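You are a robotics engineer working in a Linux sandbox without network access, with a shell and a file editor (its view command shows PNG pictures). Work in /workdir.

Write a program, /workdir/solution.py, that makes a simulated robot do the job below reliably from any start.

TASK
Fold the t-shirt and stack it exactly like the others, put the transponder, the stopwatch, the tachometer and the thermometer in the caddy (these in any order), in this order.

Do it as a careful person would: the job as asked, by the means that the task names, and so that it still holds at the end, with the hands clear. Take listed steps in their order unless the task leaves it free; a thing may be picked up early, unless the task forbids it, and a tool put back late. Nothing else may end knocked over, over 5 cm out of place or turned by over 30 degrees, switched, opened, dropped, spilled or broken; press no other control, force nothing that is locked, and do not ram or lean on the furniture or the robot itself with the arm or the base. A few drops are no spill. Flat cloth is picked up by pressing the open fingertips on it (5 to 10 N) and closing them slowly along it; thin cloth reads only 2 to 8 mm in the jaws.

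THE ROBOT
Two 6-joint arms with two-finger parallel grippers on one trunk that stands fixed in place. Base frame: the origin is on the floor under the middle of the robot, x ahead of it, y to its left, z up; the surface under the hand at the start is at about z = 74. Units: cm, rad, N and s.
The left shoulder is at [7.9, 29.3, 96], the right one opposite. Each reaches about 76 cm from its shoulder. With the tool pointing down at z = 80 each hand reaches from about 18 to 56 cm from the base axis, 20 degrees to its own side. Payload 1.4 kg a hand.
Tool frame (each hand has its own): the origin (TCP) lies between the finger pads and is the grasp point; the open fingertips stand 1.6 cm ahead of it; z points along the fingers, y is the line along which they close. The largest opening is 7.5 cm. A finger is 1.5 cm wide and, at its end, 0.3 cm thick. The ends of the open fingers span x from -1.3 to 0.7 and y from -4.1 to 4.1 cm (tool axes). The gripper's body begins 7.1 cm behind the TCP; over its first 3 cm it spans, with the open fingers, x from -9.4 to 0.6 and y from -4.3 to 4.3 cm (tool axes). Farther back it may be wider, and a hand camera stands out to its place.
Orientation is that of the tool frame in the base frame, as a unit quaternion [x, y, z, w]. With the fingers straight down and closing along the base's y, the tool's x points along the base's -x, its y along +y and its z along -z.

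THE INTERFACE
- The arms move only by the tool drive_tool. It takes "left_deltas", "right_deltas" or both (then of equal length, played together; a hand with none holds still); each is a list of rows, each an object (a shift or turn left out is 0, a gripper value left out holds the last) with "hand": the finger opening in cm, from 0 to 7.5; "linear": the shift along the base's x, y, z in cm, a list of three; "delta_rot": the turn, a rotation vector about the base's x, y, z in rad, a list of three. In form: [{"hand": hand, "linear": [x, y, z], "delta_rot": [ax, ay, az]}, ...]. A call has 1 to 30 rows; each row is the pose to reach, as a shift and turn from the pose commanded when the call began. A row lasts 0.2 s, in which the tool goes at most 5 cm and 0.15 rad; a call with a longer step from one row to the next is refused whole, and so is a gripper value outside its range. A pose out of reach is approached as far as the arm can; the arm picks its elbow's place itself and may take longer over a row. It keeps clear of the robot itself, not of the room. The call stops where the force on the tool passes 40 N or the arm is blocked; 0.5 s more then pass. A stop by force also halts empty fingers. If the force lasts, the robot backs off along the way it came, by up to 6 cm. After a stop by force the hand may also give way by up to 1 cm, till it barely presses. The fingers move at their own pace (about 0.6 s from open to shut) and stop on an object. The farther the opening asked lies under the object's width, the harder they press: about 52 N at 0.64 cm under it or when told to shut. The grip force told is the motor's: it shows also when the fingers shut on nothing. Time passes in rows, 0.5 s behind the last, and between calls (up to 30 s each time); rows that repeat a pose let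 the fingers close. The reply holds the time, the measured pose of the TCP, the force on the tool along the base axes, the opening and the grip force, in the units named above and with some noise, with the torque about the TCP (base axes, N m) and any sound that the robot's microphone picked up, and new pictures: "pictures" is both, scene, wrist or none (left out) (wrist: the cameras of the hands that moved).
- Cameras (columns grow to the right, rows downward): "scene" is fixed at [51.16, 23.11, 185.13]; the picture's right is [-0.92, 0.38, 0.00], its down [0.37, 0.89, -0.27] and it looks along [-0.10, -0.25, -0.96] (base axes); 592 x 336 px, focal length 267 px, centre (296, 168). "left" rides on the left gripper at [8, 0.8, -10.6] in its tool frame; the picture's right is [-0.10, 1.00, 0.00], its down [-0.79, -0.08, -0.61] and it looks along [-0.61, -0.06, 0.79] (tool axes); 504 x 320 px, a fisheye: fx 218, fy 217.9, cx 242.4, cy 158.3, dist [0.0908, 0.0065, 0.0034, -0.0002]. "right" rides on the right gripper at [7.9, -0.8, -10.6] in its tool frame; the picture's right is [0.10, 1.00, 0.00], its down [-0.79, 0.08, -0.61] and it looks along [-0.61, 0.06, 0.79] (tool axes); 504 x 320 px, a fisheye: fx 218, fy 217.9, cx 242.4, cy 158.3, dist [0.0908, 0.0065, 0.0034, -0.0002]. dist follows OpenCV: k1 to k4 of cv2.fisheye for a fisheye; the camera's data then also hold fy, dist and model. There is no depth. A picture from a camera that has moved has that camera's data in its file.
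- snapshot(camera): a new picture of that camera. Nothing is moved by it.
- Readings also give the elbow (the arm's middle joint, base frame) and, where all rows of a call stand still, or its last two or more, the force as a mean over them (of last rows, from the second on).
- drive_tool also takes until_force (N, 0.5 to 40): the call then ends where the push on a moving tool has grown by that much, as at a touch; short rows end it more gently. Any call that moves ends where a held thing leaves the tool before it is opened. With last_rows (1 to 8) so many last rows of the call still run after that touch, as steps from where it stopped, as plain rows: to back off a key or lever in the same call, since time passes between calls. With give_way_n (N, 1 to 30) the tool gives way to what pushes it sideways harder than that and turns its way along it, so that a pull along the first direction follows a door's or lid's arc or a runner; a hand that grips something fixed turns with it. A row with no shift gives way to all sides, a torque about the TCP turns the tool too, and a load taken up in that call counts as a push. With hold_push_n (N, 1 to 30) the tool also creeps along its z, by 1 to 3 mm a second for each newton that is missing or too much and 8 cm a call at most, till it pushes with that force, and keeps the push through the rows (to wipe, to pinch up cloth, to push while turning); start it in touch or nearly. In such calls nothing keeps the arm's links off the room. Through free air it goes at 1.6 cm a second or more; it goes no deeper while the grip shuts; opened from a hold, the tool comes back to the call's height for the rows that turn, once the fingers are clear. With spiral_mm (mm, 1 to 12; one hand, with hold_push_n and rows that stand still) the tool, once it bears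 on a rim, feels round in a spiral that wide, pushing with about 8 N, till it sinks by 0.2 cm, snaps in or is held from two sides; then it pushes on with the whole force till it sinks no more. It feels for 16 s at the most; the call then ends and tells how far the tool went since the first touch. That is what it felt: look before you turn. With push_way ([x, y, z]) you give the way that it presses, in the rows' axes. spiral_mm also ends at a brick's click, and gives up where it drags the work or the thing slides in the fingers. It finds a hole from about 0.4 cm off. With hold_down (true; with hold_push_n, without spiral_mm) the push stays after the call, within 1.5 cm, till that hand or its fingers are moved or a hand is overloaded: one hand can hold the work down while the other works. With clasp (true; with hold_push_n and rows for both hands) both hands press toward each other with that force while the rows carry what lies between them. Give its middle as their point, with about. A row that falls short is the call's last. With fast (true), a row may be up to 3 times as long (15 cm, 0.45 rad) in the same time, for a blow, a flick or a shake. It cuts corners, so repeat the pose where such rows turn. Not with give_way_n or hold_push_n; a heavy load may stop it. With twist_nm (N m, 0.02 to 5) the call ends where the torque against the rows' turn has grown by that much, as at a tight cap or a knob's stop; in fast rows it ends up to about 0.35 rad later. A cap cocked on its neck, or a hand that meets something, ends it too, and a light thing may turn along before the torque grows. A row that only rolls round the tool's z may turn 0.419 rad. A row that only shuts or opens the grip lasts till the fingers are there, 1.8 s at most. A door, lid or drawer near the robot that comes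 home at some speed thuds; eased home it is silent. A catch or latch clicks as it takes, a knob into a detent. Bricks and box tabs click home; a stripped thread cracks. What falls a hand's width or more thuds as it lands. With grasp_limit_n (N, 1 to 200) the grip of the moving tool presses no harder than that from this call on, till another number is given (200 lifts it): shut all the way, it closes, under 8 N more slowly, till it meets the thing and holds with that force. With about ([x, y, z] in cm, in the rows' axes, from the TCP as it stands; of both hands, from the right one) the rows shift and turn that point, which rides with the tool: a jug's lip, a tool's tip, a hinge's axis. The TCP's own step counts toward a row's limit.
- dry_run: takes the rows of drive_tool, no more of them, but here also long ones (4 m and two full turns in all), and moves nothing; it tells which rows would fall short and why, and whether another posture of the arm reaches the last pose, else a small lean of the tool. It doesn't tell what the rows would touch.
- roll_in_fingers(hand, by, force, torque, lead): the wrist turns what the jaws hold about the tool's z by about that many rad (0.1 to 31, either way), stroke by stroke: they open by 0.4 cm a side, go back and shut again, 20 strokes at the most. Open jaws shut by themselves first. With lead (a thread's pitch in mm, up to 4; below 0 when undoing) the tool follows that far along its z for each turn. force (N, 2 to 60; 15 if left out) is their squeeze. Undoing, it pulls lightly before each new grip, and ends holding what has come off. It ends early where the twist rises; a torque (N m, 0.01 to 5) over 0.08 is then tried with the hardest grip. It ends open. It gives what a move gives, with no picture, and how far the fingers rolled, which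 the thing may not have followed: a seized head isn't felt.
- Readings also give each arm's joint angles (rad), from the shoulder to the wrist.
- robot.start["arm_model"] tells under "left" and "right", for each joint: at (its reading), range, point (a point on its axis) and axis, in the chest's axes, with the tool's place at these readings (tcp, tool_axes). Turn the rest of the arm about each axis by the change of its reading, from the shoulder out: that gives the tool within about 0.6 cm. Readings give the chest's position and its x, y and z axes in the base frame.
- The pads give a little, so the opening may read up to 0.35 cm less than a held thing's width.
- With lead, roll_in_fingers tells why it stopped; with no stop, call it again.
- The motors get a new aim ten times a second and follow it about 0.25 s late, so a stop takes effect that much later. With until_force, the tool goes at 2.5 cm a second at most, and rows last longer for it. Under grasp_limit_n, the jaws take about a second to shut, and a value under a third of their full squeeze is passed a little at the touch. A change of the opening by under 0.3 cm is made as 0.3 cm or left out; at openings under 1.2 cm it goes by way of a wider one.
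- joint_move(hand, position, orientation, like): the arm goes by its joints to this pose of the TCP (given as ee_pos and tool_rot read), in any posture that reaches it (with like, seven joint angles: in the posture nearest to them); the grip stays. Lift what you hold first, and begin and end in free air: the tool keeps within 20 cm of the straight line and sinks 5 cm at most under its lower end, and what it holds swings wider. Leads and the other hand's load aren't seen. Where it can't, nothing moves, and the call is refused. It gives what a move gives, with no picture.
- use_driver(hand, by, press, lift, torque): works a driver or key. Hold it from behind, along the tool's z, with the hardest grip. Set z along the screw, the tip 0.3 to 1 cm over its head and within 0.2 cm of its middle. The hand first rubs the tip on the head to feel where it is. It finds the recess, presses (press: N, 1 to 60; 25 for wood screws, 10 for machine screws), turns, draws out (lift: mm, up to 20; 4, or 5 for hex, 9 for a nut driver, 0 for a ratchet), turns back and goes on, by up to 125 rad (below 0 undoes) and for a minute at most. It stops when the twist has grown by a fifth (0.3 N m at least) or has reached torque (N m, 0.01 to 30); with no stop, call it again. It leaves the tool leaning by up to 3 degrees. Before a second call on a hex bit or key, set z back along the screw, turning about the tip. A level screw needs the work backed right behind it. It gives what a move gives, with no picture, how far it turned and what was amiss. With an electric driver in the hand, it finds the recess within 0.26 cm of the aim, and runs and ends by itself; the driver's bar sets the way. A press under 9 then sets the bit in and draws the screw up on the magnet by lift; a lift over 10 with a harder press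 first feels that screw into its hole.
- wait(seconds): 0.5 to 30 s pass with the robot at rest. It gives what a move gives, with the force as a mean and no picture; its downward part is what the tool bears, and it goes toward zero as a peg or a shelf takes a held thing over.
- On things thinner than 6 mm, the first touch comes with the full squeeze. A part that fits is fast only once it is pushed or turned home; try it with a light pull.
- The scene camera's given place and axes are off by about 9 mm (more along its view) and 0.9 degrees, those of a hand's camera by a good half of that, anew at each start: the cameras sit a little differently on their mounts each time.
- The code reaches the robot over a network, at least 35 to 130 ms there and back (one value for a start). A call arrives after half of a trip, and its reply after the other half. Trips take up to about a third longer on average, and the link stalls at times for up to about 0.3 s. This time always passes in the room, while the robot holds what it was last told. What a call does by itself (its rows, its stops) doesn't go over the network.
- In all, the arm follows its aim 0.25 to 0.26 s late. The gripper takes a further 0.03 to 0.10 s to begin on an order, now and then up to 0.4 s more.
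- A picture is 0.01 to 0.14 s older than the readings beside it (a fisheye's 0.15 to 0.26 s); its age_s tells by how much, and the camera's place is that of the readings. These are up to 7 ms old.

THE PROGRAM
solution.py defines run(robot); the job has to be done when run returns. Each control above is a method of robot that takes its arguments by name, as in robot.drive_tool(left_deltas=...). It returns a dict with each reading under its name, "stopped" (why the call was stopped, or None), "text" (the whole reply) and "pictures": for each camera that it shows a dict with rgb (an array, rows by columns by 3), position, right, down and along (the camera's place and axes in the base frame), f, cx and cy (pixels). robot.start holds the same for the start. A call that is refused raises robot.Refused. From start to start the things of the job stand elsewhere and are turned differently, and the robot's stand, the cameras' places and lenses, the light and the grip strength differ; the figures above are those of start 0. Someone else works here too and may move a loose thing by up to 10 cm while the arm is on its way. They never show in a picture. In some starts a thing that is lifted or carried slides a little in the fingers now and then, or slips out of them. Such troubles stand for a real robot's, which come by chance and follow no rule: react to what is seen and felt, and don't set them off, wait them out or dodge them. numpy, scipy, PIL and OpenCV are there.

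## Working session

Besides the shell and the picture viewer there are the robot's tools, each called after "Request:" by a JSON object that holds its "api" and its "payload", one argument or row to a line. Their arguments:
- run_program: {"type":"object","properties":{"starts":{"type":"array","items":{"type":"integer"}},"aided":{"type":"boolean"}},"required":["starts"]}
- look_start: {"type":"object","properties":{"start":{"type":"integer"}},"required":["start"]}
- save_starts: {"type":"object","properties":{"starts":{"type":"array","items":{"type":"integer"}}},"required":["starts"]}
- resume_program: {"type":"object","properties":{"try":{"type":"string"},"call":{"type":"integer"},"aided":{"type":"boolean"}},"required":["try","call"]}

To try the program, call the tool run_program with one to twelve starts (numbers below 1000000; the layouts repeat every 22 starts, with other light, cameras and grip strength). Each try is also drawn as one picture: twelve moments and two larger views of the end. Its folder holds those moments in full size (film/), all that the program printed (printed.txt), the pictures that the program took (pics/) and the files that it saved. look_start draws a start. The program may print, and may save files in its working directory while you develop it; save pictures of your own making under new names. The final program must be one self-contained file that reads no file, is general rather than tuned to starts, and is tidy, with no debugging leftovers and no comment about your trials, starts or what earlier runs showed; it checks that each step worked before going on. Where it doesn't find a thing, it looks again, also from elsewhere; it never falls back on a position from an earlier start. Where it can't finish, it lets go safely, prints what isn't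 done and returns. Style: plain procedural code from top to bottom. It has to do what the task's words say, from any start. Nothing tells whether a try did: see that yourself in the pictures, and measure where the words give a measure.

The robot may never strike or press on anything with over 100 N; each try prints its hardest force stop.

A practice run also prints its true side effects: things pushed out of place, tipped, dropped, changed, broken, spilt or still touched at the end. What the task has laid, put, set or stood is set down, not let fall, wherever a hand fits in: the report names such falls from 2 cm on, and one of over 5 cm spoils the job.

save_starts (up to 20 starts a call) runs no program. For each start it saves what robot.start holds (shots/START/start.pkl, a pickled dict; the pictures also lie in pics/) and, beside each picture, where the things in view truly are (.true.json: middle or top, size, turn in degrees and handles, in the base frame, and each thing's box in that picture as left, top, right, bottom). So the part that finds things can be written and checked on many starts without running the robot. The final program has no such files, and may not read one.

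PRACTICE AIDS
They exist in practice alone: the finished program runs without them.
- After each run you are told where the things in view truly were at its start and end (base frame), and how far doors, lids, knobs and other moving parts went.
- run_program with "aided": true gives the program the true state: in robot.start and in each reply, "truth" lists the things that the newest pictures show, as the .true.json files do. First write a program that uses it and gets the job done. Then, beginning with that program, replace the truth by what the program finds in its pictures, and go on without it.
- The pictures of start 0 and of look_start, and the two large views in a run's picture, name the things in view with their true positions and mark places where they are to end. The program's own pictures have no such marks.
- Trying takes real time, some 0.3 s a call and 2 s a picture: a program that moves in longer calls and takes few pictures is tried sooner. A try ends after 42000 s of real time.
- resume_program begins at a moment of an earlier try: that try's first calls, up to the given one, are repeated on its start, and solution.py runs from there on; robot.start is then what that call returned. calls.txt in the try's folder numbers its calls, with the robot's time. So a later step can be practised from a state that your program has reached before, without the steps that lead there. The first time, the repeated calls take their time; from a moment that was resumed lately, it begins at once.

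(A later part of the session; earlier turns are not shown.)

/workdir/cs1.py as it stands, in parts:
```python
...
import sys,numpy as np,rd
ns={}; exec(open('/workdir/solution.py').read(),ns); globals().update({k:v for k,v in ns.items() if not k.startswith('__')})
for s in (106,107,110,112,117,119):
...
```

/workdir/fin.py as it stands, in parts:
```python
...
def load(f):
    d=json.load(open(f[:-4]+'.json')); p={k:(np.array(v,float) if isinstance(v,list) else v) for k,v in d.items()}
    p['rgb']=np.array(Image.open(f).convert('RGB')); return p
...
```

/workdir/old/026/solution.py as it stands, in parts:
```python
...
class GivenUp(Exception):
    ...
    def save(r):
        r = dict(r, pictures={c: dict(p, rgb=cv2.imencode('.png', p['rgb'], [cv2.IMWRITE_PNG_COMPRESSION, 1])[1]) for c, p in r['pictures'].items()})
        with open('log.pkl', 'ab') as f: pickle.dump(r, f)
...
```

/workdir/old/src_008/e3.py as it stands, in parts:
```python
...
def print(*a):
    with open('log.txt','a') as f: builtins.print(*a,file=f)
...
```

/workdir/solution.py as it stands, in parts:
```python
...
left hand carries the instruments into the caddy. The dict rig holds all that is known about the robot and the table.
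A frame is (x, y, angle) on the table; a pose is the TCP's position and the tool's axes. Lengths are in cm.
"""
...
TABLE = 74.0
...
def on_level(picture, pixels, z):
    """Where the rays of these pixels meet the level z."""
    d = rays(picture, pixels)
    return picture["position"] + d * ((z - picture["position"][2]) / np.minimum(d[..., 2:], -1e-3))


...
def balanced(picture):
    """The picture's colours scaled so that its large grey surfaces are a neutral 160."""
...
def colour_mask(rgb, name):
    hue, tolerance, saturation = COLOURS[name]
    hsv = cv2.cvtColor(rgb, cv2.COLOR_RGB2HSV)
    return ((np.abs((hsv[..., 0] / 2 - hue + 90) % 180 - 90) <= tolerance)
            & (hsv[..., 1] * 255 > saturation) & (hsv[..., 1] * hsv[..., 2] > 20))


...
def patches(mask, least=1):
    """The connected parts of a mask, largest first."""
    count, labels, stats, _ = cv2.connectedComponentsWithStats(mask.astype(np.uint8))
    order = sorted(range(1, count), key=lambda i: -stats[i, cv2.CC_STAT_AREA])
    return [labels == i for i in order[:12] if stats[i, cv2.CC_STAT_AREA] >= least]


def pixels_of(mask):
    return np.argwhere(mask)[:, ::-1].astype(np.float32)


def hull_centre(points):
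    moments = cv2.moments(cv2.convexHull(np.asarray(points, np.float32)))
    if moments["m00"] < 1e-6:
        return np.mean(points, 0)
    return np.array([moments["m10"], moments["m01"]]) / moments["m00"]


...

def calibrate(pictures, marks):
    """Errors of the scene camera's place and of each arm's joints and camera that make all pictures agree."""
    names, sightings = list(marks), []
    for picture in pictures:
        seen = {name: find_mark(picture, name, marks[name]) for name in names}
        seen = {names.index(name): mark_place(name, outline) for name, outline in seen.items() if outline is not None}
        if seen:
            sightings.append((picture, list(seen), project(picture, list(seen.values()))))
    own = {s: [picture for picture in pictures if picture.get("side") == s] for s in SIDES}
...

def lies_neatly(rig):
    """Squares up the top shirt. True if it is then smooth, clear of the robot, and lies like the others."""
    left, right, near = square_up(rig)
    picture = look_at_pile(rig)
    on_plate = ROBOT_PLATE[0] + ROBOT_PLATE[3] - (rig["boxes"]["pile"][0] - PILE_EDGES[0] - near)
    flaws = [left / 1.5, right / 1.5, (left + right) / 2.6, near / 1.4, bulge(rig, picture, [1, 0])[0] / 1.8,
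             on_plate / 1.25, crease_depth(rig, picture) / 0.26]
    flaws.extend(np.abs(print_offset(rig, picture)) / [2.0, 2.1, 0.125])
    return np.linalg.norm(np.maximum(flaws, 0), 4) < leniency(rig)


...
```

View /workdir/v/fin_033_129.png

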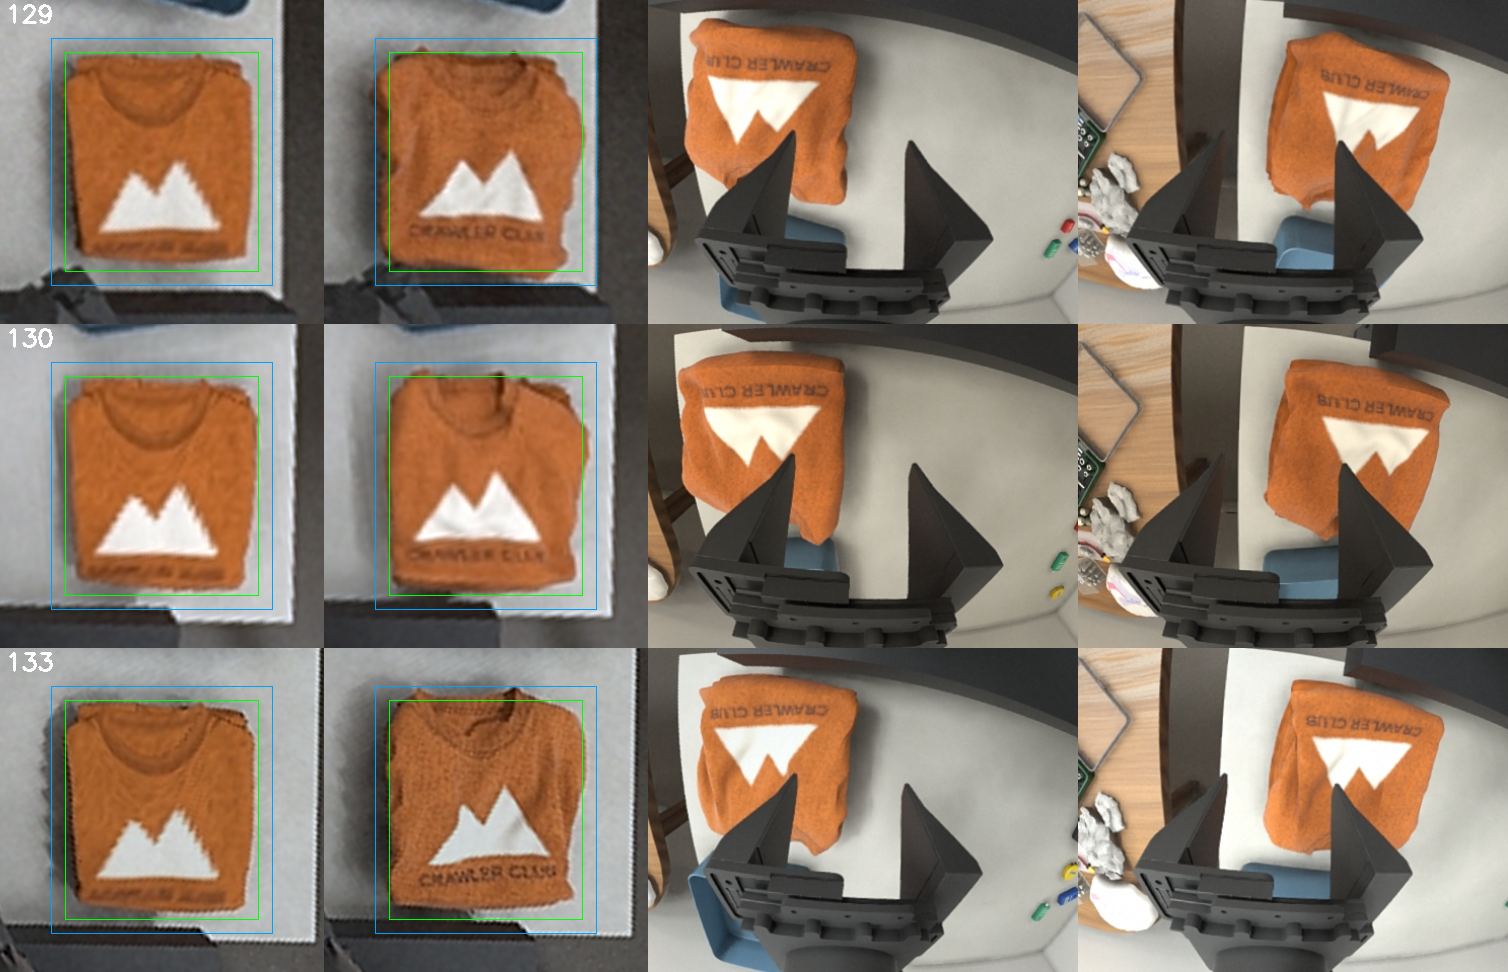

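View /workdir/v/fin_033_134.png

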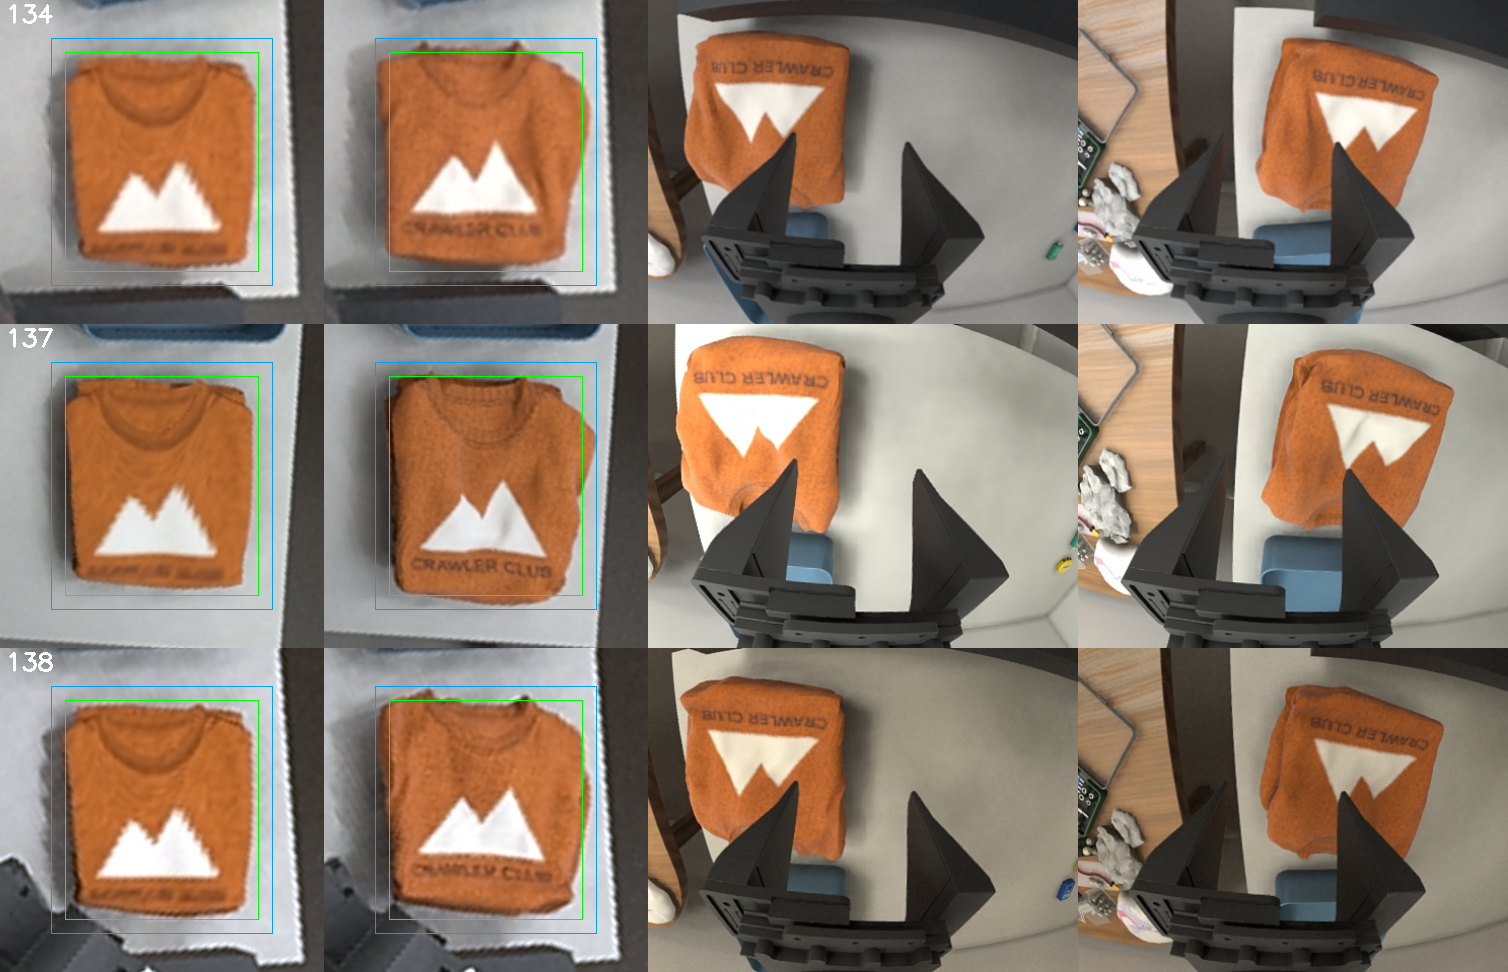

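```bash
cd /workdir; export OMP_NUM_THREADS=1; cat > p131.py <<'E'
import numpy as np,rd,cv2,pickle
from PIL import Image
ns={}; exec(open('/workdir/solution.py').read(),ns); globals().update({k:v for k,v in ns.items() if not k.startswith('__')})
L=rd.load('runs/033_start131'); S=[r for r in L if r['pictures'] and 'lies_neatly' in r['who']]
ims=[]
for r in S[:6]:
    for c,p in r['pictures'].items():
        print(r['n'],r['who'],c); im=p['rgb']
        ims.append(cv2.resize(im,(592,336)))
while len(ims)<6: ims.append(ims[0]*0)
Image.fromarray(np.vstack([np.hstack(ims[:3]),np.hstack(ims[3:6])])).save('v/p131.png')
for r in S[:6]:
    for c,p in r['pictures'].items():
        p=dict(p,**{k:np.array(p[k]) for k in('position','right','down','along')}); rgb=balanced(p); cloth=colour_mask(rgb,'cloth')
        m=ndimage.binary_fill_holes(cloth)&~cloth&(rgb.min(2)>70)
        out=[]
        for patch in patches(m,15):
            o=on_level(p,pixels_of(patch),TABLE+4)[:,:2].astype(np.float32); out.append((hull_centre(o).round(1).tolist(),round(cv2.contourArea(cv2.convexHull(o)))))
        print(r['n'],c,out)
E
timeout 60 python p131.py
```

```text
177 lies_neatly/square_up/look_along_edge right
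181 lies_neatly/square_up/look_along_edge right
183 lies_neatly/look_at_pile scene
185 lies_neatly/print_offset scene
189 lies_neatly/print_offset right
269 lies_neatly/square_up/look_along_edge right
177 right []
181 right [([25.1, -37.6], 98)]
183 scene []
185 scene []
189 right []
269 right [([25.2, -41.4], 85)]
```

View /workdir/v/p131.png

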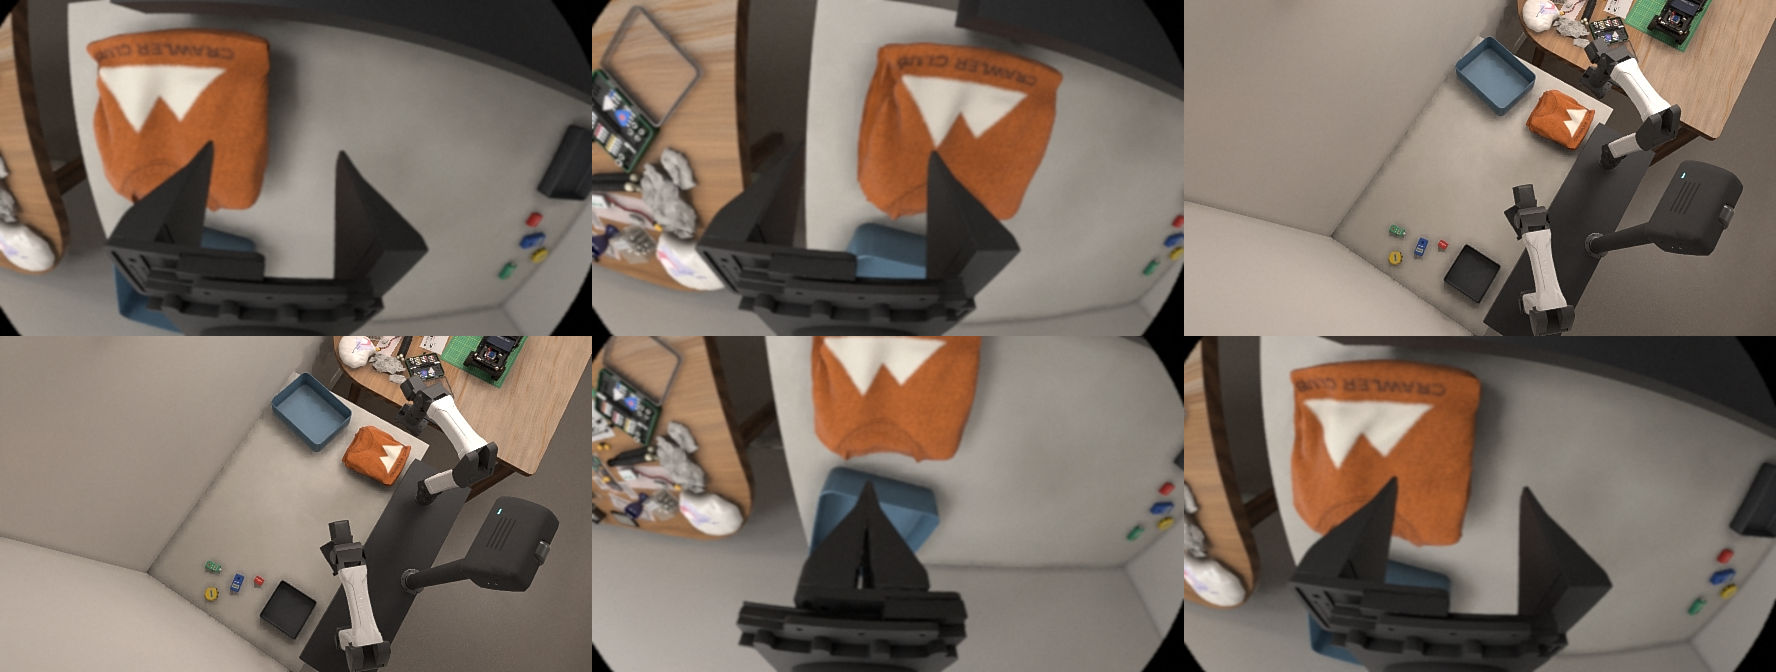

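```bash
cd /workdir; python -c "
import solution; print('imports, run:', callable(solution.run))
a=open('solution.py').read(); print('same as tested, less the wrapper:', open('runs/033_start130/solution.py').read().startswith(a), len(a.splitlines()), 'lines')"; grep -nE 'open\(|pickle|truth|DBG|REAL_LIMIT|HARD_LIMIT|note\(|import time' solution.py; awk 'length>120' solution.py | wc -l
```

```text
imports, run: True
same as tested, less the wrapper: True 1825 lines
0
```

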